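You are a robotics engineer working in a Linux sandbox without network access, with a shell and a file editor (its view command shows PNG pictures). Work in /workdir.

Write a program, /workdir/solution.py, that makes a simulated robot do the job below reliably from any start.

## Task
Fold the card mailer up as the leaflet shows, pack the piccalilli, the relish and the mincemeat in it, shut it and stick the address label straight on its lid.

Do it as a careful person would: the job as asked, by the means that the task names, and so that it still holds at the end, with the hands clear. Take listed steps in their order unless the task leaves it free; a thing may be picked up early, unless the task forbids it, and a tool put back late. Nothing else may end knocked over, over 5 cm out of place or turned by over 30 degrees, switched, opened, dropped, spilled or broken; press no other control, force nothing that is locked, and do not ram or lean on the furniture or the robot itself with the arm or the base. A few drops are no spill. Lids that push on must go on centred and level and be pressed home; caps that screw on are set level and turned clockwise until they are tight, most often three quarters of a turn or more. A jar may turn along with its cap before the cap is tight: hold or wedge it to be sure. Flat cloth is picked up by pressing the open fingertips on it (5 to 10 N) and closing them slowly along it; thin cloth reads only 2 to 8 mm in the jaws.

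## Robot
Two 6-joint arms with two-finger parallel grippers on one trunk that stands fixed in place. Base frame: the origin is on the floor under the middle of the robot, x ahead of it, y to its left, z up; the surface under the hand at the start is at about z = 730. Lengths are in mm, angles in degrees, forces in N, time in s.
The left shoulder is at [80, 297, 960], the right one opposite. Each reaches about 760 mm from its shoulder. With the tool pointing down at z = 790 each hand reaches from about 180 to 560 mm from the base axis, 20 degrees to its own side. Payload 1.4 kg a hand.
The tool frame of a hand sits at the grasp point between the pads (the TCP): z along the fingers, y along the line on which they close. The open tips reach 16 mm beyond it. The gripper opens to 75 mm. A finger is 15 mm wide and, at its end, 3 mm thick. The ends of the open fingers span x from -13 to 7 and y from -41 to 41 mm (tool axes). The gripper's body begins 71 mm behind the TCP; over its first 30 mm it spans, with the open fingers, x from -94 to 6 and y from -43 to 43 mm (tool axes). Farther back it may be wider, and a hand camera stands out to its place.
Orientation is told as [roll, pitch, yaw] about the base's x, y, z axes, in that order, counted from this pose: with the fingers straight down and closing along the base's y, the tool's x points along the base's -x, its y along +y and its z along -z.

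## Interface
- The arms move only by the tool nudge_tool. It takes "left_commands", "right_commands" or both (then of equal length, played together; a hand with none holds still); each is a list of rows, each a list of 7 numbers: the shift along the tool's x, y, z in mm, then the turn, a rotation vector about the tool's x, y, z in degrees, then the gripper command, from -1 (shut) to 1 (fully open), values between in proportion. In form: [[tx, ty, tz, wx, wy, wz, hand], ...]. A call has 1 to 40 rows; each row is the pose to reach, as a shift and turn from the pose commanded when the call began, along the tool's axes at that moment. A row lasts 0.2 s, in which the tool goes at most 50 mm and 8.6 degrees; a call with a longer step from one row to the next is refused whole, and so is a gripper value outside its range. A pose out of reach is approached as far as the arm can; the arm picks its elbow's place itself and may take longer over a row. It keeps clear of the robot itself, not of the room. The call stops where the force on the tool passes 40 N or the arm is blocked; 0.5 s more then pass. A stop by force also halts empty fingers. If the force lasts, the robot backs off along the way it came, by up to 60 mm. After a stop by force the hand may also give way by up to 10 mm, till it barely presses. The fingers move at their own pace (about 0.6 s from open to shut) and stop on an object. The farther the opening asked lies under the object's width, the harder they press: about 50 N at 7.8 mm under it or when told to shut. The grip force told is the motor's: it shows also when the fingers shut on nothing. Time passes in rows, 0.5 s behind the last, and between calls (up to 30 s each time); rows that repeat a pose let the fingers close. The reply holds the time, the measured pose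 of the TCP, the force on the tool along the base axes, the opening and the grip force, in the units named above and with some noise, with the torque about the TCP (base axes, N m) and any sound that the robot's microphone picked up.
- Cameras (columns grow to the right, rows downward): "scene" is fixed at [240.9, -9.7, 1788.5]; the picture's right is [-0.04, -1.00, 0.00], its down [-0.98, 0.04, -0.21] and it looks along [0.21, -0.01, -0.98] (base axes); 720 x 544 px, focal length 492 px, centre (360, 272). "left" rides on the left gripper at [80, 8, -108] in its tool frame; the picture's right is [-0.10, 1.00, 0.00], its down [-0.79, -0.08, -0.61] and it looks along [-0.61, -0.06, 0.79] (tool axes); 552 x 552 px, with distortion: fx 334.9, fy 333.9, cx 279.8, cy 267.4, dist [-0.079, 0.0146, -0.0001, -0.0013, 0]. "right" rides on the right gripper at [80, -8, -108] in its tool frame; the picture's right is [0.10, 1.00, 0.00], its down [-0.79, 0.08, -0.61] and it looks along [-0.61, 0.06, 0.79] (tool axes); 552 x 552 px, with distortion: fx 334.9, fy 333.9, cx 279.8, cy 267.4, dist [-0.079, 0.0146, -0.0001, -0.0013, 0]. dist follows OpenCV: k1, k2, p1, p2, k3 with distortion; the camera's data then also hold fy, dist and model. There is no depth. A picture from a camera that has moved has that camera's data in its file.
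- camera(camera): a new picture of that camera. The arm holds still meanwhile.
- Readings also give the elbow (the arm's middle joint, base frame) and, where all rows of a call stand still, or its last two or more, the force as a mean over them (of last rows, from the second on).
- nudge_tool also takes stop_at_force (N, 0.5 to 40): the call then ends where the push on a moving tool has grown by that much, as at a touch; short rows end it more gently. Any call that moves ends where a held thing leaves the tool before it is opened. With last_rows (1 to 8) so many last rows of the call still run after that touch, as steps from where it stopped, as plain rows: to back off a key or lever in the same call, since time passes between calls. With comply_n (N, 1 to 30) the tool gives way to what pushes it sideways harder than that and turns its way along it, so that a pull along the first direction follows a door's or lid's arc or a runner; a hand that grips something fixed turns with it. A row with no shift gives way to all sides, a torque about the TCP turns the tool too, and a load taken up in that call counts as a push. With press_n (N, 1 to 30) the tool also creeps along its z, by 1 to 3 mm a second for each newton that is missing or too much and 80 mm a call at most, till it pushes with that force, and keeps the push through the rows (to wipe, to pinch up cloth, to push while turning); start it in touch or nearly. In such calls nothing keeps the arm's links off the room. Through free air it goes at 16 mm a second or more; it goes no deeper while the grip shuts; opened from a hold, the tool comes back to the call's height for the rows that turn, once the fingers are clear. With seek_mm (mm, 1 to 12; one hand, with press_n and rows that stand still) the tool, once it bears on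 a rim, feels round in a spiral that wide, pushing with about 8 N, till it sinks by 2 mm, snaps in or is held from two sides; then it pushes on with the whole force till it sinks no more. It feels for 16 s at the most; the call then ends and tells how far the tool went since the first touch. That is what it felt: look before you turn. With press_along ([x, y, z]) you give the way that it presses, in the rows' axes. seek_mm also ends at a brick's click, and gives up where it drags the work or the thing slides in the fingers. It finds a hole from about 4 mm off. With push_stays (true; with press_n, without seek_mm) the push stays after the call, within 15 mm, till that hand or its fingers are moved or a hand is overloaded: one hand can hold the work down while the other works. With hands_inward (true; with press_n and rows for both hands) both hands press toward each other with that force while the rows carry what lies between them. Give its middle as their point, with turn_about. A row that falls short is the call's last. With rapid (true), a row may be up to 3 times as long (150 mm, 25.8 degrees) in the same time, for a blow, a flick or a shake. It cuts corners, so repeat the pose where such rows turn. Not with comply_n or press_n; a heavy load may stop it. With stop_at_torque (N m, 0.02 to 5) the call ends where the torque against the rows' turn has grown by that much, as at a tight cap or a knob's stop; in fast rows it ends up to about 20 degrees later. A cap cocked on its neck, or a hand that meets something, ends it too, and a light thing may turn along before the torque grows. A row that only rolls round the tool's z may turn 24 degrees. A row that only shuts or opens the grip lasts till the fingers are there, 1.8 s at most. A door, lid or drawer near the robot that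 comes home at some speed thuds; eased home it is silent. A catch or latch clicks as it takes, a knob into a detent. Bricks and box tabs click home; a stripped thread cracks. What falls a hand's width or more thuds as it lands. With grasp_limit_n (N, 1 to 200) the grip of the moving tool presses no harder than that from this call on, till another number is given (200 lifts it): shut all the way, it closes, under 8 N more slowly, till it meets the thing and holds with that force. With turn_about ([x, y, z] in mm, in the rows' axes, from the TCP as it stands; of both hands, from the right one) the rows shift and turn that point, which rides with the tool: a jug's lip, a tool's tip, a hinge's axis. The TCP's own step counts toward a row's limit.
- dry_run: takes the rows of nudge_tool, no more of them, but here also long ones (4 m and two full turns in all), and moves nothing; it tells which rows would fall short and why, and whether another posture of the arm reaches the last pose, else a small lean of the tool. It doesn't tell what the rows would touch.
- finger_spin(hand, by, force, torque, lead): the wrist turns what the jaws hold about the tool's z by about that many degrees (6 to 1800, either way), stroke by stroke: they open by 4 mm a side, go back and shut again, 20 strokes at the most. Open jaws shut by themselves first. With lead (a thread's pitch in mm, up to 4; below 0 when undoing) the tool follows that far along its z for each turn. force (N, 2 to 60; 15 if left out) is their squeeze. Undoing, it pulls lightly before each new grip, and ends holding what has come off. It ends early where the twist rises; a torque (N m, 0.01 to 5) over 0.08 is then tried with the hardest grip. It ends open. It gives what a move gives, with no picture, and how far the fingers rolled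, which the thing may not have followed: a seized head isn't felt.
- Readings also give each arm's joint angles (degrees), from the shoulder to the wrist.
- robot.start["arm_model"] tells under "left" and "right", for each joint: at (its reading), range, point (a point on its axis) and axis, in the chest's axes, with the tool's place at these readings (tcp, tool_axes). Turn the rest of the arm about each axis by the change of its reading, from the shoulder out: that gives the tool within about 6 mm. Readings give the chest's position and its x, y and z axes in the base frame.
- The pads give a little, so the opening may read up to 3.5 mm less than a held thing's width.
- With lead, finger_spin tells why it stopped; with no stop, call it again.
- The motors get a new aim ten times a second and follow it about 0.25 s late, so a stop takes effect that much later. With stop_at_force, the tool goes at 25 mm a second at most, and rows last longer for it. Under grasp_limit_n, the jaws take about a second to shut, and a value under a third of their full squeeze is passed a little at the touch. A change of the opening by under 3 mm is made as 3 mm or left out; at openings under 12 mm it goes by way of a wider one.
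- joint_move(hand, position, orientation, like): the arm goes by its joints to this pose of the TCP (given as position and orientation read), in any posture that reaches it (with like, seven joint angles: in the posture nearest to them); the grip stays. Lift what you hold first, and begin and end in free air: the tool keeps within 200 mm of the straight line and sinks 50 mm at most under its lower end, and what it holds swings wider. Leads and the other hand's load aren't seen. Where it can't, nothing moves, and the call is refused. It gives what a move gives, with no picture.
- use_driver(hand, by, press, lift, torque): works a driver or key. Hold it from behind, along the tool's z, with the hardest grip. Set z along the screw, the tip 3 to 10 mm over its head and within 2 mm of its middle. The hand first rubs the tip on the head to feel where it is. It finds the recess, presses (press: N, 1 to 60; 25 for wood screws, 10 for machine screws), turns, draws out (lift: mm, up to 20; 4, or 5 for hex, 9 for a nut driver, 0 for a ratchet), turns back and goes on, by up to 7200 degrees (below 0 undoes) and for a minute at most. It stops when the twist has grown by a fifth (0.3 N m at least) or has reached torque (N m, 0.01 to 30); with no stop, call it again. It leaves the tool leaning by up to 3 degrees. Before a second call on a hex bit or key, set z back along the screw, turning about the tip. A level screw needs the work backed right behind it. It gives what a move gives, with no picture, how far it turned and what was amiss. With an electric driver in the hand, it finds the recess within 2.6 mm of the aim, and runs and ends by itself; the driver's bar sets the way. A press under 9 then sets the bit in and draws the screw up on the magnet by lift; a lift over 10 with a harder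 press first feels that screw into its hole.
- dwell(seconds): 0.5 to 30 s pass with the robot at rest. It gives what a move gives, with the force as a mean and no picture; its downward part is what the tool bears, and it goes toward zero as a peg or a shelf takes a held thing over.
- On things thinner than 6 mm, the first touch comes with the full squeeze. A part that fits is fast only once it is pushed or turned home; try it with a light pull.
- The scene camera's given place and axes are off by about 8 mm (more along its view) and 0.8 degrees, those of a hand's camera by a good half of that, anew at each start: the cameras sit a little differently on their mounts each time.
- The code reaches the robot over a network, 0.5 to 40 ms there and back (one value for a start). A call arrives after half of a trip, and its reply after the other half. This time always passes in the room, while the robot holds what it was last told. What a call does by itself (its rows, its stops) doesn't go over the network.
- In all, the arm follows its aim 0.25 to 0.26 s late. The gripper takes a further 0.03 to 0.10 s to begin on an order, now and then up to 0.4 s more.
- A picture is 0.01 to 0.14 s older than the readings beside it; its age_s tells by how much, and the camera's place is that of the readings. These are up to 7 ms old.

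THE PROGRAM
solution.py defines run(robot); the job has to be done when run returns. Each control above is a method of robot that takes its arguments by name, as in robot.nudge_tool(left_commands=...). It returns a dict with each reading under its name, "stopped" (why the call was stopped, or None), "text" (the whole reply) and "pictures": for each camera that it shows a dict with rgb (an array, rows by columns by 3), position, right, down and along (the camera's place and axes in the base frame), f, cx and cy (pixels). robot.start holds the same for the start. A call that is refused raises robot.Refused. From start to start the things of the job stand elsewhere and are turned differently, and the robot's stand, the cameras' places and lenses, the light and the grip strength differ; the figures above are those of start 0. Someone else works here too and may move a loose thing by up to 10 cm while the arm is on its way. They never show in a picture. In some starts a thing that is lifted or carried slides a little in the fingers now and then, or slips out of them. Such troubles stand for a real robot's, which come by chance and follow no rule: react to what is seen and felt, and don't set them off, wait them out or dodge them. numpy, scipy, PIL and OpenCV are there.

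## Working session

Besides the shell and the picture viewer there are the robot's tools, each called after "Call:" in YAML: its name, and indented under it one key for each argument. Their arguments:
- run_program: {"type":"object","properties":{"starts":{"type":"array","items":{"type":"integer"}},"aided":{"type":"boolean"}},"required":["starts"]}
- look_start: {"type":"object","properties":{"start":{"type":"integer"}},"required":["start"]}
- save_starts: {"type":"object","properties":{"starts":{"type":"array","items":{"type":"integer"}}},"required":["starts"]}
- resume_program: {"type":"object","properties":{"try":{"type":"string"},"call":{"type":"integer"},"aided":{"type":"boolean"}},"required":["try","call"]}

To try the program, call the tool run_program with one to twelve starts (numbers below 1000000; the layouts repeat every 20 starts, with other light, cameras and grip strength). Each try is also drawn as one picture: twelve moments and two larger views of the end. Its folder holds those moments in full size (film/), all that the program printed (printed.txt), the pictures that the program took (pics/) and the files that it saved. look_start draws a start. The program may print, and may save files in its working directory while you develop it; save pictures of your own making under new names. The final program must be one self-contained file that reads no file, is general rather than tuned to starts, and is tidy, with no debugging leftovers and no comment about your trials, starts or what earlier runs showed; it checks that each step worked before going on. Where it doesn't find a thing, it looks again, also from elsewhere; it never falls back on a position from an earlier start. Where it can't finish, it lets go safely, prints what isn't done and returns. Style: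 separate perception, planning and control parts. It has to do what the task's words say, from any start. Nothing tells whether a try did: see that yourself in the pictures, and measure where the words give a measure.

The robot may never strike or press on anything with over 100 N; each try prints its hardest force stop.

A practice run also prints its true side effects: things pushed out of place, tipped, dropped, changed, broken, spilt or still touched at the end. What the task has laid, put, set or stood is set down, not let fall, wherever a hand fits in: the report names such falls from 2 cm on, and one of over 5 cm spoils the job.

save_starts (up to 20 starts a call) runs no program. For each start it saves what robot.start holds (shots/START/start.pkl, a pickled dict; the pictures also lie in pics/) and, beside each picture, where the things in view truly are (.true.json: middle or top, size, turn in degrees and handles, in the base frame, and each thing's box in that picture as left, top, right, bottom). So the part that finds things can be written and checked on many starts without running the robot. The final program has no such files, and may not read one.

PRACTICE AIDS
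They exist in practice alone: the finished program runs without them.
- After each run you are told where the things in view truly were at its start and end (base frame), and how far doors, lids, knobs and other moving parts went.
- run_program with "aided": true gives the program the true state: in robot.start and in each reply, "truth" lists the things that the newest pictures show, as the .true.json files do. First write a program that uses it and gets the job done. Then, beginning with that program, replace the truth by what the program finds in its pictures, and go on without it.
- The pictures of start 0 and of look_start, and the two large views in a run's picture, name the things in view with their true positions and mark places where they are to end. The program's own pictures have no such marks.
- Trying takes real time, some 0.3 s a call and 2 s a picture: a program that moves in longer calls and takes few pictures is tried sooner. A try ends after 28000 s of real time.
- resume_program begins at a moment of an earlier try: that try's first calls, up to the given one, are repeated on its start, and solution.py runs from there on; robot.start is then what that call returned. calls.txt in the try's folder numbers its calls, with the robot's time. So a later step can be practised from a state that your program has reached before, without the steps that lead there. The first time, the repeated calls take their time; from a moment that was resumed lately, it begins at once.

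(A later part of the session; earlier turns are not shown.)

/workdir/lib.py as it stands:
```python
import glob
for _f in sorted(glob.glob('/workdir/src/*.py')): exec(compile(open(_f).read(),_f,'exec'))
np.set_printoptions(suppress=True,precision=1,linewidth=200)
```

```bash
cd /workdir && cat src/c_ctl.py && cat x.py
```

```text
# ======================================================================
# Control
# ======================================================================

class Trouble(Exception):
    """A step that could not be done."""


class Arm:
    """One arm: turns wanted true poses into commands that allow for its errors and its joints' friction."""

    FRICTION = vec(0.38, 0.87, 0.9, 0.76, 0.7, 0.55)
    STIFFNESS = np.radians([80, 80, 80, 10, 10, 10])

    def __init__(self, hand, start):
        self.hand = hand
        self.side = 1 if hand == "left" else -1
        chest = pose(np.array(start["chest axes"]).T, start["chest position"])
        self.kin = Kinematics(start["arm_model"][hand], chest)
        self.note(start)
        self.cal = Calibration(self.kin, inverse(self.read) @ View(start["pictures"][hand]).given)
        self.opening = 75.0
        self.tip = vec(0, 0, 16)
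        self.bias = vec(0, -0.05, -0.22, -0.05, 0, 0)
        self.unsure = False
        self.restart()

    def note(self, reply):
        h = self.hand
        axes = Rotation.from_euler("xyz", reply[h + "_orientation"], degrees=True).as_matrix() @ TOOL_DOWN
        self.read = pose(axes, reply[h + "_position"])
        self.q = self.kin.solve(self.read)
        self.width = reply[h + "_width"]
        self.force = np.array(reply[h + "_ft_force"])

    def restart(self):
        """Goes on from where the arm stands."""
        self.told, self.way, self.trim = self.read, np.zeros(6), np.zeros(6)
        self.wanted, self.push = self.pose, np.zeros(3)

    @property
    def lag(self):
        return self.kin.solve(self.told) - self.q - self.bias

    @property
    def lead(self):
        return np.tanh(self.lag / 0.3)

    @property
    def links(self):
        effort = self.STIFFNESS * (self.lag - np.clip(self.lag, -self.FRICTION, self.FRICTION))
        return self.cal.link_angles(self.q, self.lead) - self.cal.GIVE * effort

    @property
    def pose(self):
        return self.cal.tool(self.links)

    @property
    def at(self):
        return apply(self.pose, self.tip)

    def effort(self, links, push):
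        """The joints' torques with which the fingertip exerts this force."""
        tool, points, axes = self.kin.chain(links)
        tip = tool[..., :3, :3] @ self.tip + tool[..., :3, 3]
        return np.sum(axes * np.cross(tip[..., None, :] - points, push), -1) / 1000

    def straining(self, tools, push):
        """These poses, and those toward which the arm strains while it exerts a force there."""
        links = self.cal.solve(tools)
        return np.array([tools, self.cal.tool(links + self.effort(links, push) / self.STIFFNESS)])

    def command(self, tool, push):
        links = self.cal.solve(tool)
        if self.kin.slack(self.cal.motor_angles(links, 0)) < 0:
            raise Trouble(f"the {self.hand} hand cannot reach {np.round(tool[:3, 3])}")
        self.way = np.clip(self.way + (links - self.cal.solve(self.wanted)) / 0.1, -1, 1)
        self.wanted, self.push = tool, push
        effort = self.effort(links, push)
        lag = self.FRICTION * self.way + effort / self.STIFFNESS
        motors = self.cal.motor_angles(links, np.tanh(lag / 0.3)) + self.cal.GIVE * effort
        return self.kin.forward(motors + lag + self.bias + self.trim)

    def insist(self):
        """Adds to the coming commands what the joints lack under a load."""
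        limit = vec(3, 3, 3, 10, 10, 5)
        self.trim = np.clip(self.trim + self.cal.solve(self.wanted) - self.links, -limit, limit)

    @property
    def miss(self):
        """How far the fingertip is from where it should be."""
        return self.at - apply(self.wanted, self.tip)

    def correct(self):
        """Alters the next command so that each joint makes up what it lacks."""
        lack = self.cal.solve(self.wanted) - self.links
        along = (lack * self.way > 0) & (np.abs(self.way) > 0.9)
        fix = np.abs(lack) > vec(0.06, 0.06, 0.08, 0.12, 0.15, 0.3)
        self.trim = np.clip(np.where(fix, np.where(along, self.trim + lack, 0), self.trim), -0.8, 0.8)
        self.way = np.where(fix, np.sign(lack), self.way)


def straight(start, poses, step=30.0, swing=6.0):
    out = []
    for goal in poses:
        gap = untwist(inverse(start) @ goal)
        count = int(max(np.linalg.norm(gap[:3]) / step, np.linalg.norm(gap[3:]) / swing)) + 1
        out += [blend(start, goal, (i + 1) / count) for i in range(count)]
        start = goal
    return out


def by_joints(arm, start, goal):
    a, b = arm.cal.solve(start), arm.cal.solve(goal)
    count = int(np.abs(b - a).max() / 4) + 1
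    return straight(start, [arm.cal.tool(a + (b - a) * (i + 1) / count) for i in range(count)], 35.0, 7.0)


class Rig:
    """Both arms and the cameras."""

    def __init__(self, robot):
        self.robot = robot
        self.arms = {hand: Arm(hand, robot.start) for hand in HANDS}
        self.left, self.right = self.arms["left"], self.arms["right"]
        self.reply, self.clicks = robot.start, 0

    def other(self, arm):
        return self.right if arm is self.left else self.left

    def note(self, reply):
        self.reply = reply
        self.clicks += "click" in reply["text"]
        for arm in self.arms.values():
            arm.note(reply)
        return reply

    def look(self, arm):
        view = View(self.robot.camera(camera=arm.hand)["pictures"][arm.hand])
        view.pose = arm.pose @ arm.cal.mount
        return view

    def send(self, commands, **options):
        """Runs lists of commanded poses, one for each arm, row by row together; tells the row that failed, if any."""
        count = max(len(c) for c in commands.values())
        for first in range(0, count, 40):
            rows = {}
            for arm, poses in commands.items():
                part = [poses[min(i, len(poses) - 1)] for i in range(first, min(first + 40, count))]
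                rows[arm.hand + "_commands"] = [[*map(float, untwist(inverse(arm.told) @ t)), float(arm.opening / 37.5 - 1)]
                                                for t in part]
                arm.told = part[-1]
            reply = self.note(self.robot.nudge_tool(**rows, **options))
            if reply["stopped"] or "out of reach" in reply["text"]:
                for arm in self.arms.values() if reply["stopped"] else commands:
                    arm.restart()
                    arm.unsure = True
                row = re.search(r"row (\d+)", reply["text"])
                return first + (int(row[1]) - 1 if row else 0)
        return None

    def anchor(self, arm):
        """After a call that ended early, gives the arm a command that is known again."""
        here = arm.read
        angles = Rotation.from_matrix(here[:3, :3] @ TOOL_DOWN).as_euler("xyz", degrees=True)
        try:
            self.note(self.robot.joint_move(hand=arm.hand, position=here[:3, 3].tolist(), orientation=angles.tolist()))
        except self.robot.Refused:
            return
        arm.told, arm.unsure = here, False

    def play(self, paths, pushes=None, rest=2, tries=3, **options):
        """Moves arms along lists of true poses, together; pushes lists the force to exert at each."""
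        for arm in paths:
            if arm.unsure:
                self.anchor(arm)
        before = {arm: (arm.wanted, arm.way, arm.push) for arm in self.arms.values()}
        pushes = {**{arm: np.zeros((len(path), 3)) for arm, path in paths.items()}, **(pushes or {})}
        try:
            commands = {arm: [arm.command(*aim) for aim in zip(path, pushes[arm])] for arm, path in paths.items()}
        except Trouble:
            for arm, state in before.items():
                arm.wanted, arm.way, arm.push = state
            raise
        count = max(len(c) for c in commands.values())
        even, sources = {arm: [] for arm in commands}, []
        last = {arm: arm.told for arm in commands}
        for i in range(count + rest):
            goals = {arm: c[min(i, len(c) - 1)] for arm, c in commands.items()}
            split = max(len(straight(last[arm], [goals[arm]], 48.0, 8.4)) for arm in goals)
            for arm in goals:
                even[arm] += [blend(last[arm], goals[arm], (k + 1) / split) for k in range(split)]
            sources += [i] * split
            last = goals
        failed = self.send(even, **options)
        if failed is None or not self.reply["stopped"]:
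            return failed is None
        for arm in set(before) - set(paths) if tries > 1 else ():
            self.play({arm: [before[arm][0]]}, {arm: [before[arm][2]]}, tries=1)
        left = [{arm: rows[min(sources[failed], len(rows) - 1):] for arm, rows in d.items()} for d in (paths, pushes)]
        return tries > 1 and self.play(*left, rest, tries - 1, **options)

    def move(self, arm, *poses, step=25.0, swing=6.0, width=None, push=(0, 0, 0), **options):
        arm.opening = arm.opening if width is None else width
        path = straight(arm.wanted, poses, step, swing)
        path += path[-1:] * (int(np.linalg.norm(arm.push - push) / 3) + 1 - len(path))
        return self.play({arm: path}, {arm: np.linspace(arm.push, push, len(path) + 1)[1:]}, **options)

    def drive(self, arm, tools, pushes, step=12.0, swing=6.0, **options):
        """Moves the fingertip through poses, exerting a force at each."""
        path, forces = [], []
        for before, tool, old, push in zip([arm.wanted] + list(tools), tools, [arm.push] + list(pushes), pushes):
            gap = untwist(inverse(before) @ tool)
            far = np.linalg.norm(apply(tool, arm.tip) - apply(before, arm.tip))
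            count = int(max(far / step, np.linalg.norm(gap[3:]) / swing, np.linalg.norm(push - old) / 3)) + 1
            ends = [t @ pose(None, arm.tip) for t in (before, tool)]
            path += [blend(*ends, (i + 1) / count) @ pose(None, -arm.tip) for i in range(count)]
            forces += list(np.linspace(old, push, count + 1)[1:])
        return self.play({arm: path}, {arm: forces}, **{"rest": 1, **options})

    def travel(self, arm, goal):
        return self.play({arm: by_joints(arm, arm.wanted, goal)})

    def settle(self, arm, within=0.8):
        """Brings a free hand closer to the pose wanted."""
        for _ in range(3):
            if np.linalg.norm(arm.pose[:3, 3] - arm.wanted[:3, 3]) < within:
                break
            arm.correct()
            self.play({arm: [arm.wanted]})
        arm.trim = arm.trim * 0.5

    def creep(self, arm, tools):
        """Goes through poses that lie in a line, making up at each what the hand lacked at the one before."""
        for tool in tools:
            self.move(arm, tool, step=10, rest=1)
            if abs(arm.miss[2]) > 9:
                return False
            arm.insist()
        return True

    def grip(self, arm, width, rows=3, **options):
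        arm.opening = width
        self.send({arm: [arm.told] * rows}, **options)
# helpers for experiments only
import sys; sys.path.insert(0,'/workdir')
import lib
from lib import *
import pickle, json, builtins, os, time, glob, traceback
QUIET=set(); HALT=set(); REAL=set()
def truth(r):
    return {t['name'].replace('card mailer ','').replace('card mailer','M'):t for t in r.get('truth',[])}
KEYS=['time','_position','_orientation','_ft_force','_moment','_width','_grip_force','_joint','_elbow','chest','joints allow','mean force','stops so far']
def extra(r): return ' | '.join(l for l in r['text'].split('\n') if not any(k in l.split(':')[0] for k in KEYS))
def log(*a):
    if os.getcwd()=='/workdir': return builtins.print(*a,flush=True)
    with open('log.txt','a') as f: builtins.print(*a,file=f)
def I(v): return ','.join(str(int(round(x))) for x in v)
class Tap:
    """counts calls so that a saved state can be resumed"""
    def __init__(s,robot,n=0): s._r=robot; s.n=n; s.start=robot.start; s.Refused=robot.Refused; s.seen=truth(robot.start); s.fresh={}
    def __getattr__(s,k):
        f=getattr(s._r,k)
        def g(**kw):
            r=f(**kw); s.n+=1; s.seen.update(truth(r)); s.fresh={**s.fresh,**truth(r)} if k=='camera' else truth(r)
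            if r.get('stopped') or (k=='nudge_tool' and extra(r)): log('   call',s.n,k,extra(r)[:230])
            return r
        return g
class Fake:
    def __init__(s,n): s.n=n; s.t=0; s.fresh={}
    def camera(s,camera): return {}
    def dwell(s,seconds): s.t+=seconds; s.n+=1
def fake_send(self,commands,**o):
    rows=max(len(c) for c in commands.values()); self.robot.t+=rows*.2+.5; self.robot.n+=1
    for a,c in commands.items():
        g=min(platform_gap(t,a.opening) for t in c)
        if g<3: log('   PLATFORM gap',a.hand,round(g))
        b=self.other(a); g=arms_margin(a,np.array(c),a.opening,Stance(b,b.told[None],b.opening)).min()
        if g<-10: log('   ARMS',a.hand,round(g),self.robot.n)
        a.told=c[-1]; a.q=a.cal.motor_angles(a.cal.solve(a.wanted),a.lead); a.width=40 if o.get('grasp_limit_n')==30 or (a.opening==0 and a.width==40) else a.opening
    self.reply={**self.reply,'time':round(self.robot.t,1),'truth':[],'stopped':None}
def go_fake(): Rig.send=fake_send; Rig.note=lambda s,r: r; Rig.look=lambda s,a: None
def isfake(job): return isinstance(job.rig.robot,Fake)
def save(job,name):
    if isfake(job): return
    r=job.rig.robot; job.rig.robot=None; job.seen=r.seen; rep=job.rig.reply; job.rig.reply={k:v for k,v in rep.items() if k!='pictures'}
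    for a in job.rig.arms.values():
        if a.cal.ends: a.cal.ends[0].rgb=a.cal.ends[0].image=None
    pickle.dump((job,r.n),open(f'at{r.n}.pkl','wb')); job.rig.robot=r; job.rig.reply=rep
def restore(robot,run,call):
    job,n=pickle.load(open(glob.glob(f'/workdir/runs/{run:03d}_*')[0]+f'/at{call}.pkl','rb'))
    if robot is None: job.rig.robot=Fake(n); job.rig.robot.seen=job.seen; go_fake()
    else: job.rig.robot=Tap(robot,n); job.rig.note(robot.start); job.rig.robot.seen={**job.seen,**job.rig.robot.seen}
    return job
def layout(s):
    seen={}
    for f in glob.glob(f'/workdir/shots/{s}/pics/*.true.json'):
        d=json.load(open(f)); seen.update(truth({'truth':d if isinstance(d,list) else d.get('things',d)}))
    return seen
def fake_job(s):
    r=Fake(0); r.start=pickle.load(open(f'/workdir/shots/{s}/start.pkl','rb')); r.seen=layout(s); go_fake()
    job=Job(r); job.mailer=Mailer(true_place(r.seen)); job.D=np.eye(4); job.park(job.left,job.right); job.explore()
    return job
ab=lambda n:{'lid':'lid','left inner wall':'lin','right inner wall':'rin'}.get(n) or ''.join(w[0] for w in n.split())
def state(T):
    m=T.get('M')
    return (f"M{I(m['centre'])} y{m['yaw']:.0f} t{m['tilt']:.0f} " if m else '')+' '.join(f"{ab(n)}={t['now']:.0f}" for n,t in sorted(T.items()) if 'now' in t and abs(t['now'])>1.4)
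def at(R,p,pt=(0,0,16)): return pose(R,np.asarray(p,float)-R@np.asarray(pt,float))
def felt(a):
    tool,points,axes=a.kin.chain(a.links)
    J=np.cross(axes,apply(tool,a.tip)-points)/1000
    lag=a.lag; eff=a.STIFFNESS*(lag-a.FRICTION*a.way); s=a.STIFFNESS*a.FRICTION
    return np.linalg.lstsq(J/s[:,None],eff/s,rcond=None)[0]
_last={}
def changes(job):
    out=[]
    for t in state(job.rig.robot.fresh).split():
        k=t.split('=')[0] if '=' in t else t[0]
        if _last.get(k)!=t: out.append(t)
        _last[k]=t
    return ' '.join(out)
def trace(job,a,s=''):
    if isfake(job) or s.strip() in QUIET: return
    log(' ',s,f't={job.rig.reply["time"]:.0f}',a.hand[0],I(apply(inverse(job.mailer.place),a.at)),'m',I(a.miss),'F',I(felt(a)),f'w{a.width:.0f}',changes(job))
def describe(t):
    z=t[:3,2]; lean=float(lean_of(t[:3,:3])); tw=math.degrees(math.atan2(z[1],z[0]))
    R=turn(np.cross(heading(tw),Z),lean).T@t[:3,:3]@TOOL_DOWN if lean>.1 else t[:3,:3]@TOOL_DOWN
    return f"{yaw_of(R):.0f}/{lean:.0f}/{tw if lean>.1 else 0:.0f}"
def trace_plan(arm,cost,*paths):
    log('   plan',arm.hand[0],f'{cost:.0f}',*([] if 'plan' in QUIET else ['|'+describe(p[0])+(' '+describe(p[-1]) if len(p)>1 else '') for p in paths]))
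class Halt(Exception): pass
T0=time.time()
def trace_step(job,name):
    save(job,name); log('STEP',name,f'#{job.rig.robot.n} t={job.rig.reply["time"]:.0f} real={time.time()-T0:.0f} cpu={time.process_time():.0f}')
    job.count=getattr(job,'count',Counter()); job.count[name]+=1
    if name in HALT or (name,job.count[name]) in HALT or ('*',job.count[name]) in HALT: raise Halt
lib.trace,lib.trace_plan,lib.trace_step=trace,trace_plan,trace_step
lib.print=lambda *a: (log('PRINT',*a),os.getcwd()=='/workdir' or builtins.print(*a))
# ---------------------------------------------------------------- truth stand-ins
def true_place(T):
    m=T['M']; ax=[math.degrees(math.atan2(*(np.array(T[n]['axis'][1::-1])*s)))-90 for n,s in(('front wall',1),('back wall',-1)) if n in T and 'axis' in T[n]]
    return flat_pose(*m['centre'][:2],np.mean(ax) if ax else m['yaw']+90,CARD_Z)
def true_angles(T):
    A={n:t['now'] for n,t in T.items() if n in PANELS and 'now' in t}
    R=true_place(T)[:3,:3] if 'M' in T else np.eye(3)
    for s,k in SIDES.items():
        for e,g in (('front',-1),('back',1)):
            if f'{s} {e} ear' in A: a=k*np.array(T[f'{s} {e} ear']['axis'])@R; A.setdefault(e+' wall',math.degrees(math.atan2(g*a[2],a[0])))
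    for s,k in SIDES.items():
        if s+' lid wing' in A and 'back wall' in A: a=k*np.array(T[s+' lid wing']['axis'])@R; A.setdefault('lid',(math.degrees(math.atan2(a[2],a[0]))+60)%360-60-A['back wall'])
    return A
def true_jar(job,n):
    t=job.rig.robot.seen[n]; return pose(None,apply(job.D,vec(*t['centre'])-19*Z))
def true_label(job):
    t=job.rig.robot.seen['address label']; return job.D@flat_pose(*t['centre'][:2],t['yaw']+90,t['centre'][2])
def keep(job,kind,views,**more):
    if isfake(job): return
    r=job.rig.robot; vs=[{**{k:v for k,v in w.__dict__.items() if k in('f','centre','dist','given','pose','hand','width')},'png':cv2.imencode('.png',w.rgb,[cv2.IMWRITE_PNG_COMPRESSION,1])[1]} for w in views]
    pickle.dump(dict(views=vs,mailer=job.mailer,fresh=r.fresh,seen=dict(r.seen),D=getattr(job,'D',None),jars=dict(job.jars),label=job.label,board=job.board,hands={h:(a.pose,a.width) for h,a in job.rig.arms.items()},**more),open(f'{kind}{r.n:04d}.pkl','wb'))
def _things(job,views):
    if job.board is None: job.board=Block(job.mailer.place,(-130.5,264),(-430,430),(-12,-3))
    job.jars={n:true_jar(job,n) for n in JARS if n not in job.mailer.contents}; _label(job,views)
def _label(job,views):
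    job.label=true_label(job); job.feeder=Block(job.label,(-8,113),(-60,58),(-75,0))
def _jar(job,views,name):
    if not isfake(job): job.jars[name]=true_jar(job,name)
def _mailer(job,views,before):
    if isfake(job):
        if is_locked(job.mailer,'right'): job.mailer=job.mailer.bent({'front wall':90,'back wall':90})
        return
    T=job.rig.robot.fresh
    job.mailer=job.mailer.moved(job.D@true_place(T) if 'M' in T else job.mailer.place).bent(true_angles(T))
def _wrap(kind,standin,after=None):
    real=getattr(Job,'see_'+kind,None)
    def f(job,views,*a):
        keep(job,kind,views,args=a)
        out=(real if real and kind in REAL and not isfake(job) else standin)(job,views,*a)
        if after and not isfake(job): after(job,*a)
        return out
    setattr(Job,'see_'+kind,f)
def _after_mailer(job,*a):
    T=job.rig.robot.fresh; m=job.mailer; err=''
    if 'mailer' in REAL:
        if 'M' in T: e=untwist(inverse(job.D@true_place(T))@m.place); err='err '+I(e[[0,1,5]])
        err+=' '+' '.join(f"{ab(n)}~{m.angles[n]:.0f}" for n in PANELS if (abs(T[n].get('now',0)-m.angles[n])>3 if n in T else not T and abs(m.angles[n])>2))
        if not T: err=I([*m.place[:2,3],yaw_of(m.place)])+err
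    log(' SEE',state(T),err)
def _after_jar(job,n,*a):
    t=job.rig.robot.seen.get(n)
    log(' JAR',n,I(job.jars[n][:3,3]) if n in job.jars else None,*(('true',I(true_jar(job,n)[:3,3]),'tilt',t['tilt']) if t else ()))
def _after_label(job,*a):
    t=job.rig.robot.seen.get('address label'); log(' LABEL',I([*job.label[:3,3],yaw_of(job.label)]),*(('true',I(true_label(job)[:3,3]),t['yaw'],t['tilt']) if t else ()))
_wrap('things',_things); _wrap('label',_label,_after_label); _wrap('jar',_jar,_after_jar); _wrap('mailer',_mailer,_after_mailer); _wrap('held_label',lambda *a:None,_after_label)
def start(robot):
    job=Job(Tap(robot)); job.survey(); T=job.rig.robot.seen
    if T: job.D=job.mailer.place@inverse(true_place(T)); log('frame',I(apply(job.D,job.mailer.place[:3,3])-job.mailer.place[:3,3]),f'{yaw_of(job.D):.1f}')
    log('sightings',[len(a.cal.sightings) for a in job.rig.arms.values()],[a.cal.ends is not None for a in job.rig.arms.values()])
    job.explore(); return job
def finish(job):
    try: job.work()
    except Halt: log('HALT')
    except Exception: log('CRASH',traceback.format_exc()[-700:])
    T=job.rig.robot.seen; save(job,'end')
    log('END',f'#{job.rig.robot.n} t={job.rig.reply["time"]:.0f} real={time.time()-T0:.0f}',[n for n,_ in job.steps()][:1],*([] if isfake(job) or not T else [state(T),[(I(T[n]['centre']),T[n]['yaw'],T[n]['tilt']) for n in JARS+('address label',)]]))
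def why(job,a,t,turns=None,n=6):
    turns=ANY_WAY if turns is None else turns
    c=t.liking(turns) if t.liking else np.zeros(len(turns)); ok=np.isfinite(c); tools=touching(turns,t)[ok]
    q=a.cal.solve(tools); sl=a.kin.slack(q); room=Room([t.mailer],job.things()); cloud=room.cloud; f,r=margins(a,tools,t.width,room)
    print(t.point,'liked',ok.sum(),'reach',(sl>4).sum(),'room',((sl>4)&(r>-8)).sum())
    for i in np.argsort(-np.minimum(2*(sl-4),r+8))[:n]:
        T=tools[i:i+1]; b=a.kin.forearm(T)
        print('  ',describe(tools[i]),'slack',round(sl[i]),q[i].round(0),'fing',round(f[i]),'rest',round(r[i]),'plat',round(platform_gap(tools[i],t.width)),'platball',round((PLATFORM.distance(b)-Kinematics.RADII).min()),'body',hand_gaps(T,t.width,cloud)[1].round(0),'ball',ball_gaps(b,cloud).round(0))
```

```bash
cd /workdir && sed -n 1,380p src/d_plan.py
```

```text
# ======================================================================
# Planning
# ======================================================================

BOARD_Z = 739.0
CARD_Z = BOARD_Z + 3.0


class Block:
    """A box-shaped obstacle."""

    def __init__(self, frame, xs, ys, zs):
        low, high = np.sort(np.array([xs, ys, zs], float), 1).T
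        self.frame, self.half = frame @ pose(None, (low + high) / 2), (high - low) / 2

    def distance(self, points):
        d = np.abs((points - self.frame[:3, 3]) @ self.frame[:3, :3]) - self.half
        return np.sqrt(np.sum(np.maximum(d, 0) ** 2, -1)) + np.minimum(d.max(-1), 0)

    def edges(self, spacing):
        axes = [np.linspace(-h, h, int(2 * h / spacing) + 2) for h in self.half]
        grid = np.stack(np.meshgrid(*axes), -1).reshape(-1, 3)
        return apply(self.frame, grid[(np.abs(grid) == self.half).sum(1) >= 2])


PLATFORM = Block(np.eye(4), (-200, 162), (-425, 425), (796, 856))
WRIST = vec(-44, 0, -150)
FINGER_SECTIONS = np.array([(16, -8, 7, 3.2), (4, -11, 7, 4), (-8, -16, 7, 6.5), (-20, -22, 7, 10), (-32, -32, 6, 14),
                            (-44, -48, 5, 19), (-56, -72, 4, 25), (-70, -86, 2, 28)], float)


BODY = np.array([[(-94, -43, -101), (6, 43, -71)], [(-74, -30, -196), (-14, 30, -101)],
                 [(64, -22, -126), (94, 22, -96)], [(0, -9, -122), (70, 9, -108)]], np.float32)


def hand_blocks(tool, width):
    blocks = [Block(tool, (-94, 6), (-43, 43), (-101, -71)), Block(tool, (-74, -14), (-30, 30), (-196, -101)),
              Block(tool, (64, 94), (-22, 22), (-126, -96)), Block(tool, (0, 70), (-9, 9), (-122, -108))]
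    for side in (-1, 1):
        for (z0, *_), (z1, x0, x1, thick) in zip(FINGER_SECTIONS[[0, 2, 4]], FINGER_SECTIONS[[1, 3, 6]]):
            blocks.append(Block(tool, (x0, x1), (side * width / 2, side * (width / 2 + thick)), (z0, z1 - 12)))
    return blocks


def finger_points(width):
    return np.array([(x, side * (width / 2 + y), z) for z, x0, x1, thick in FINGER_SECTIONS
                     for x in (x0, x1) for y in (0, thick) for side in (-1, 1)])


BODY_POINTS = np.vstack([block.edges(24) for block in hand_blocks(np.eye(4), 0)[:4]])


@lru_cache(None)
def hand_points(width):
    return np.vstack([finger_points(width), BODY_POINTS])


def platform_gap(tool, width=75.0):
    """How far the hand stays from the platform that carries the arms."""
    return PLATFORM.distance(apply(tool, hand_points(width))).min()


def box_distance(points, low, high):
    total = 0
    for p, a, b in zip(points, low, high):
        total = total + np.square(np.maximum(np.maximum(a - p, p - b), 0))
    return np.sqrt(total)


def room_wanted(z):
    """The clearance that a part of the hand should keep: none at the fingertips."""
    return np.clip(0.14 * (6 - z), 0, 12)


def hand_gaps(tools, width, cloud):
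    """For each tool pose, by how much the fingers, and the hand's body, clear these points."""
    turns, places = tools[:, :3, :3].astype(np.float32), tools[:, :3, 3].astype(np.float32)
    near = cloud[np.linalg.norm(cloud - places.mean(0), axis=1) < 235 + np.ptp(places, axis=0).max()]
    if not len(near):
        return np.full((2, len(tools)), 99.0)
    x, y, z = np.moveaxis((near.astype(np.float32) - places[:, None]) @ turns, -1, 0)
    y = np.abs(y)
    depth, low_x, _, thick = FINGER_SECTIONS[::-1].T
    outside = np.stack([np.maximum(np.interp(z, depth, low_x) - x, x - 7) * 0.9,
                        np.maximum(width / 2 - y, y - width / 2 - np.interp(z, depth, thick)),
                        np.maximum(z - 16, -71 - z)])
    gap = np.linalg.norm(np.maximum(outside, 0), axis=0) + np.minimum(outside.max(0), 0)
    return (gap - room_wanted(z)).min(1), np.min([box_distance((x, y, z), *ends).min(1) for ends in BODY], 0)


def ball_gaps(balls, points, radii=0.0):
    """For each set of an arm's balls, by how much it clears these points or balls."""
    squares = (np.sum(balls ** 2, -1)[..., None] + np.sum(points ** 2, -1)[..., None, :]
               - 2 * balls @ np.swapaxes(points, -1, -2))
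    apart = np.sqrt(np.abs(squares))
    return (apart - Kinematics.RADII[:, None] - radii).min((1, 2))


def spread(tools, width):
    return hand_points(width) @ tools[:, :3, :3].transpose(0, 2, 1) + tools[:, None, :3, 3]


def arms_margin(arm, tools, width, other):
    """For each tool pose, by how much the arm clears the other arm."""
    balls, points, found = arm.kin.forearm(tools), spread(tools, width), []
    for theirs, hand in zip(other.arm.kin.forearm(other.tools), spread(other.tools, other.width)):
        tips, body = hand_gaps(tools, width, hand)
        found += [tips - 6, body - 15, ball_gaps(balls, hand) - 21, ball_gaps(theirs[None], points) - 21,
                  ball_gaps(balls, theirs, Kinematics.RADII) - 22]
    return np.min(found, 0)


class Room:
    """What a hand has to keep clear of: the mailer in one or more shapes, and points on other things."""

    def __init__(self, mailers, things, without=()):
        cloud = np.vstack([mailer.cloud(without) for mailer in mailers] + [things])
        self.cloud = cloud[np.unique(np.round(cloud / 6), axis=0, return_index=True)[1]]
        self.sheets = list({(name, frame.round(1).tobytes()): (PANELS[name], inverse(frame))
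                            for mailer in mailers for name, frame in mailer.frames.items() if name not in without}.values())

    def pierced(self, tools, width):
        """For each tool pose, whether a finger's shank goes through the card."""
        lines = np.array([[(x0, side * (width / 2 + 2), 6), (x1, side * (width / 2 + 6), -70)]
                          for side in (-1, 1) for x0, x1 in ((4, 2), (-7, -50))])
        found = np.zeros((len(tools), len(lines)), bool)
        for panel, back in self.sheets:
            local = back @ tools
            a, b = np.einsum("nij,lkj->knli", local[:, :3, :3], lines) + local[:, None, :3, 3] + Z * THICK / 2
            through = a[..., 2] * b[..., 2] < 0
            a, b = a[through], b[through]
            found[through] |= panel.covers(a + (b - a) * a[:, 2:] / (a - b)[:, 2:])
        return found.any(1)


def margins(arm, tools, width, room, other=None):
    """For each tool pose, by how much the fingers, and the rest of the arm, clear all things."""
    depths, points, balls = hand_points(width)[:, 2], spread(tools, width), arm.kin.forearm(tools)
    above = points[..., 2] - BOARD_Z - room_wanted(depths)
    fingers, body = hand_gaps(tools, width, room.cloud)
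    fingers = np.minimum(fingers, above[:, depths > -60].min(1)) - 8 * room.pierced(tools, width)
    rest = [body - 12, above[:, depths <= -60].min(1), PLATFORM.distance(points).min(1) - 8,
            (PLATFORM.distance(balls) - Kinematics.RADII).min(1) - 14, ball_gaps(balls, room.cloud[::5]) - 16]
    if other is not None:
        rest.append(arms_margin(arm, tools, width, other))
    return np.array([fingers, np.min(rest, 0)])


def nearness(margin):
    return np.where(margin < -8, np.inf, 0.1 * np.maximum(10 - margin, 0) ** 2)


def strain(arm, tools, width, room, push=0 * Z, care=0.0):
    """What speaks against each tool pose: nearness to things and to the joints' limits."""
    slack = arm.kin.slack(arm.cal.solve(tools))
    cost = np.where(slack < 4, np.inf, 0.05 * np.maximum(20 - slack, 0) ** 2)
    able = np.flatnonzero(np.isfinite(cost))
    for part in np.array_split(able, len(able) // 100 + 1) if len(able) else ():
        fingers, rest = margins(arm, tools[part], width, room)
        rest = np.minimum(rest, PLATFORM.distance(spread(arm.straining(tools[part], push)[1], width)).min(1) - 12)
        cost[part] += 1.5 * np.maximum(care - fingers, 0) ** 2 + nearness(rest)
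    return cost


def drawn_back(tool, by):
    return tool @ pose(None, -by * Z)


def postures(spins, leans, headings):
    """All these ways of holding the hand."""
    return np.array([tool_axes(spin, lean, toward) for spin in spins for lean in leans
                     for toward in (headings if lean else headings[:1])])


def lean_of(turns):
    return np.degrees(np.arccos(np.clip(-turns[..., 2, 2], -1, 1)))


def fingertip(width, finger, depth=0.0):
    """The middle of one finger (1 or -1), or of both together (0), so far back from its end, in the tool's frame."""
    return vec(0, finger * (width / 2 + 1.6), 16 - depth)


Stance = namedtuple("Stance", "arm tools width")
Touch = namedtuple("Touch", "point into mailer push width finger depth liking", defaults=(0 * Z, 0.0, 0, 0.0, None))


def tip_first(finger, into, beyond=0 * Z, most=0.0):
    """A liking for postures in which a finger meets a face with its end: its shank leans away from the face, or out
    beyond its edge."""
    def cost(turns):
        dx, dy, dz = (into @ turns).T
        back = np.maximum(finger * dy, 0) if finger else np.abs(dy)
        bulge = 0.39 * np.maximum(-dx, 0) + 0.23 * back - dz + 0.3 * np.minimum(turns[:, :, 2] @ beyond, 0)
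        return np.where(bulge <= most, 50 * np.maximum(bulge + 0.15 - most, 0) ** 2, np.inf)
    return cost


def touching(turns, touch):
    """The tool poses, with these axes, in which the finger bears on a point, pushing along a direction."""
    into = np.asarray(touch.into, float)
    reach = np.abs(into @ turns) @ vec(7.5, 1.6 if touch.finger else 3.2 + touch.width / 2, 0)
    tools = np.tile(np.eye(4), (len(turns), 1, 1))
    tools[:, :3, :3] = turns
    tools[:, :3, 3] = touch.point - reach[:, None] * into - turns @ fingertip(touch.width, touch.finger, touch.depth)
    return tools


class Stroke:
    """The ways in which a hand can go through a row of touches, turning by so much at most from one to the next."""

    def __init__(self, arm, touches, turns, things, upright=0.002, turning=35):
        self.arm, self.touches, self.turning = arm, touches, turning
        self.options = []
        for touch in touches:
            cost = upright * lean_of(turns) ** 2 + (touch.liking(turns) if touch.liking else 0)
            tools, cost = touching(turns, touch)[np.isfinite(cost)], cost[np.isfinite(cost)]
            room = Room([touch.mailer], things)
            cost = cost + strain(arm, tools, touch.width, room, touch.push)
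            if touch is touches[0]:
                cost = cost + 0.3 * strain(arm, drawn_back(tools, 40), touch.width, room)
            best = np.argsort(cost)[:min(160, np.isfinite(cost).sum())]
            if not len(best):
                raise Trouble(f"the {arm.hand} hand has no room at {np.round(touch.point)}")
            self.options.append((tools[best], cost[best]))

    def best(self, other=None):
        """The best tool pose for each touch, beside the other arm, and their cost."""
        total, came_from, before = None, [], None
        for touch, (tools, cost) in zip(self.touches, self.options):
            if other is not None:
                cost = cost + nearness(np.minimum(*(arms_margin(self.arm, poses, touch.width, other)
                                                    for poses in self.arm.straining(tools, touch.push))))
            if before is not None:
                trace = np.einsum("aij,bij->ab", before[:, :3, :3], tools[:, :3, :3])
                between = np.degrees(np.arccos(np.clip((trace - 1) / 2, -1, 1)))
                ways = total[:, None] + np.where(between <= self.turning, 0.004 * between ** 2, np.inf)
                came_from.append(ways.argmin(0))
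                cost = cost + ways.min(0)
            total, before = cost, tools
        chosen = [int(total.argmin())]
        for step in came_from[::-1]:
            chosen.append(step[chosen[-1]])
        return [tools[i] for (tools, _), i in zip(self.options, chosen[::-1])], total.min() / math.sqrt(len(chosen))


Holds = namedtuple("Holds", "tools prices force width")


def pressing(mailer, name, xs, ys, force):
    """Ways of holding a panel down with the fingertips, at a price that grows away from the mailer's middle."""
    spots = [(x, y) for x in xs for y in ys]
    tools = np.concatenate([touching(HOLDING, Touch(mailer.point(name, x, y, 0), -Z, None)) for x, y in spots])
    prices = np.repeat([0.003 * (x * x + (abs(y) - min(np.abs(ys))) ** 2) for x, y in spots], len(HOLDING))
    return Holds(tools, prices + 0.012 * lean_of(tools[:, :3, :3]) ** 2, force, 0.0)


def by_walls(mailer, side, walls, force):
    """Ways of gripping upright walls from above: the front wall toward a side, or that side's wall."""
    s = SIDES[side]
    spots = {"front": [(X, -51.5, s * y) for y in (24, 36, 48, 60)], "side": [(Y, x, s * 87.3) for x in (-28, -16, -4)]}
    tools = np.concatenate([touching(gripping(mailer.direction("base", normal), -Z, range(-48, 49, 8)),
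                                     Touch(mailer.point("base", x, y, 19), 0 * Z, None))
                            for wall in walls for normal, x, y in spots[wall]])
    return Holds(tools, 0.004 * lean_of(tools[:, :3, :3]) ** 2, force, 16.0 if "side" in walls else 8.0)


def holding_poses(arm, holds, room, count=14):
    """Good and unlike poses among the holds, with their costs."""
    tools = holds.tools
    cost = holds.prices + strain(arm, shifted(tools, 3 * Z), holds.width, room, -holds.force * Z)
    wrists, found = tools[:, :3, :3] @ WRIST + tools[:, :3, 3], []
    while len(found) < count and cost.min() < 150:
        best = (cost - 0.03 * len(found) * arm.side * wrists[:, 1]).argmin()
        found.append((tools[best], cost[best]))
        cost[(np.linalg.norm(wrists - wrists[best], axis=1) < 30) & (tools[:, :3, 0] @ tools[best, :3, 0] > 0.6)] = np.inf
    return found


def plan_route(arm, goal, width, room, other, load=0.0):
    """Poses that lead through free air to the goal: the shortest way through a web of poses around its two ends."""
    start, pace = arm.wanted, vec(2, 2, 1.5, 1, 1, 0.7)
    ends = np.array([start, goal])

    def gaps(path):
        fingers, rest = margins(arm, path, width, room, other)
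        if load:
            places = path[:, :3, 3]
            nearest = np.minimum(np.linalg.norm(places[:, None] - room.cloud, axis=2).min(1), places[:, 2] - BOARD_Z + 8)
            fingers = np.minimum(fingers, nearest - load)
        return np.array([fingers, rest])

    at_ends = gaps(ends)
    rng = np.random.default_rng(0)
    web = [start, goal, park_pose(arm)]
    web += [shifted(end @ pose(None, -back * Z), up * Z) for end in ends for back in (0, 25, 60) for up in (1, 30, 80)]
    for _ in range(260):
        aside = vec(rng.uniform(-110, 40), arm.side * rng.uniform(-30, 170), rng.uniform(0, 220)) * rng.uniform(0.1, 1)
        between = blend(start, goal, np.clip(rng.uniform(-0.6, 1.6), 0, 1))
        web.append(shifted(between @ twist(np.r_[0, 0, -rng.uniform(0, 50), rng.normal(0, 8, 3)]), aside))
    angles = arm.cal.solve(np.array(web))
    angles = np.vstack([angles[:2], angles[2:][arm.kin.slack(angles[2:]) > 3]])

    def sampled(a, b, step):
        return arm.cal.tool(np.linspace(a, b, int(np.abs((b - a) * pace).max() / step) + 2)[1:])

    def clear(path, wanted):
        far = np.linalg.norm(path[:, None, :3, 3] - ends[:, :3, 3], axis=2)
        least = np.minimum((at_ends[:, None] - 2 + 0.01 * wanted[0] * far).min(2), wanted[:, None])
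        return np.all(gaps(path) >= least, 0)

    for wanted in (vec(14, 6), vec(6, 0), vec(2, -5)):
        nodes = angles[clear(arm.cal.tool(angles), wanted)]
        lengths = np.linalg.norm((nodes[:, None] - nodes) * pace, axis=2) + 3
        checked = np.zeros(lengths.shape, bool)
        for tried in range(260):
            totals, before = dijkstra(lengths ** (1 + tried / 150), indices=1, return_predecessors=True)
            if not np.isfinite(totals[0]):
                break
            path, i = [], 0
            while i != 1:
                j = before[i]
                if not (checked[i, j] or all(clear(sampled(nodes[i], nodes[j], step), wanted).all() for step in (14, 2))):
                    lengths[i, j] = lengths[j, i] = 0
                    break
                checked[i, j] = True
                path, i = path + list(sampled(nodes[i], nodes[j], 5)), j
            else:
                return path
    raise Trouble(f"the {arm.hand} hand finds no free way to {np.round(goal[:3, 3])}")


def bearing(arm, point):
    return math.degrees(math.atan2(point[1] - arm.kin.base[1], point[0] - arm.kin.base[0]))


def park_pose(arm):
    return pose(tool_axes(arm.side * 45, 10, arm.side * 45), (270, arm.side * 510, 950))


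def viewpoint(aim, distance, toward, slope):
    """The tool pose from which the hand's camera looks along a heading, and so steeply down, at a point."""
    axes = tool_axes(toward, 71 - slope, toward)
    return pose(axes, aim - axes @ (distance * unit((-0.33, 0, 0.94)) + vec(80, 0, -108)))


def watch_pose(arm, mailer):
    aim = (60, 0, 10) if mailer.angles["back wall"] < 25 else (0, 0, 25) if mailer.angles["lid"] > 80 else (30, 0, 55)
    return viewpoint(apply(mailer.place, aim), 360, -68 * arm.side, 46)


def view_from_above(arm, aim, distance, room):
    tools = np.array([viewpoint(aim, distance, toward, slope) for toward in range(-90, 91, 15) for slope in (45, 55, 65)])
    return tools[(strain(arm, tools, 75.0, room, care=20) + 0.2 * lean_of(tools[:, :3, :3]) + 5 * tools[:, 0, 0]).argmin()]


def work_place(board, mailer):
    """Where the blank should lie for the next fold: as near to what suits the arms as the board allows."""
    x, half = board.frame[0, 3], board.half[0]
    front = 130 if mailer.angles["front wall"] < 60 else 58
    back = 222 if mailer.angles["back wall"] < 25 else 164
    x = np.clip(355, x - half + front, x + half - back)
    return flat_pose(x, -5 - 1.6 * max(x - 390, 0), 0, CARD_Z)


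def packing_place(board, y=0.0):
    return flat_pose(max(370, board.frame[0, 3] - board.half[0] + 58), y, 0, CARD_Z)


LABELLING_PLACE = flat_pose(405, 55, 0, CARD_Z)


def astray(place, wanted):
    x, y, *_, yaw = untwist(inverse(wanted) @ place)
    return not (-8 < x < 14 and abs(y) < 20 and abs(yaw) < 5)


def in_the_way(points, places):
```

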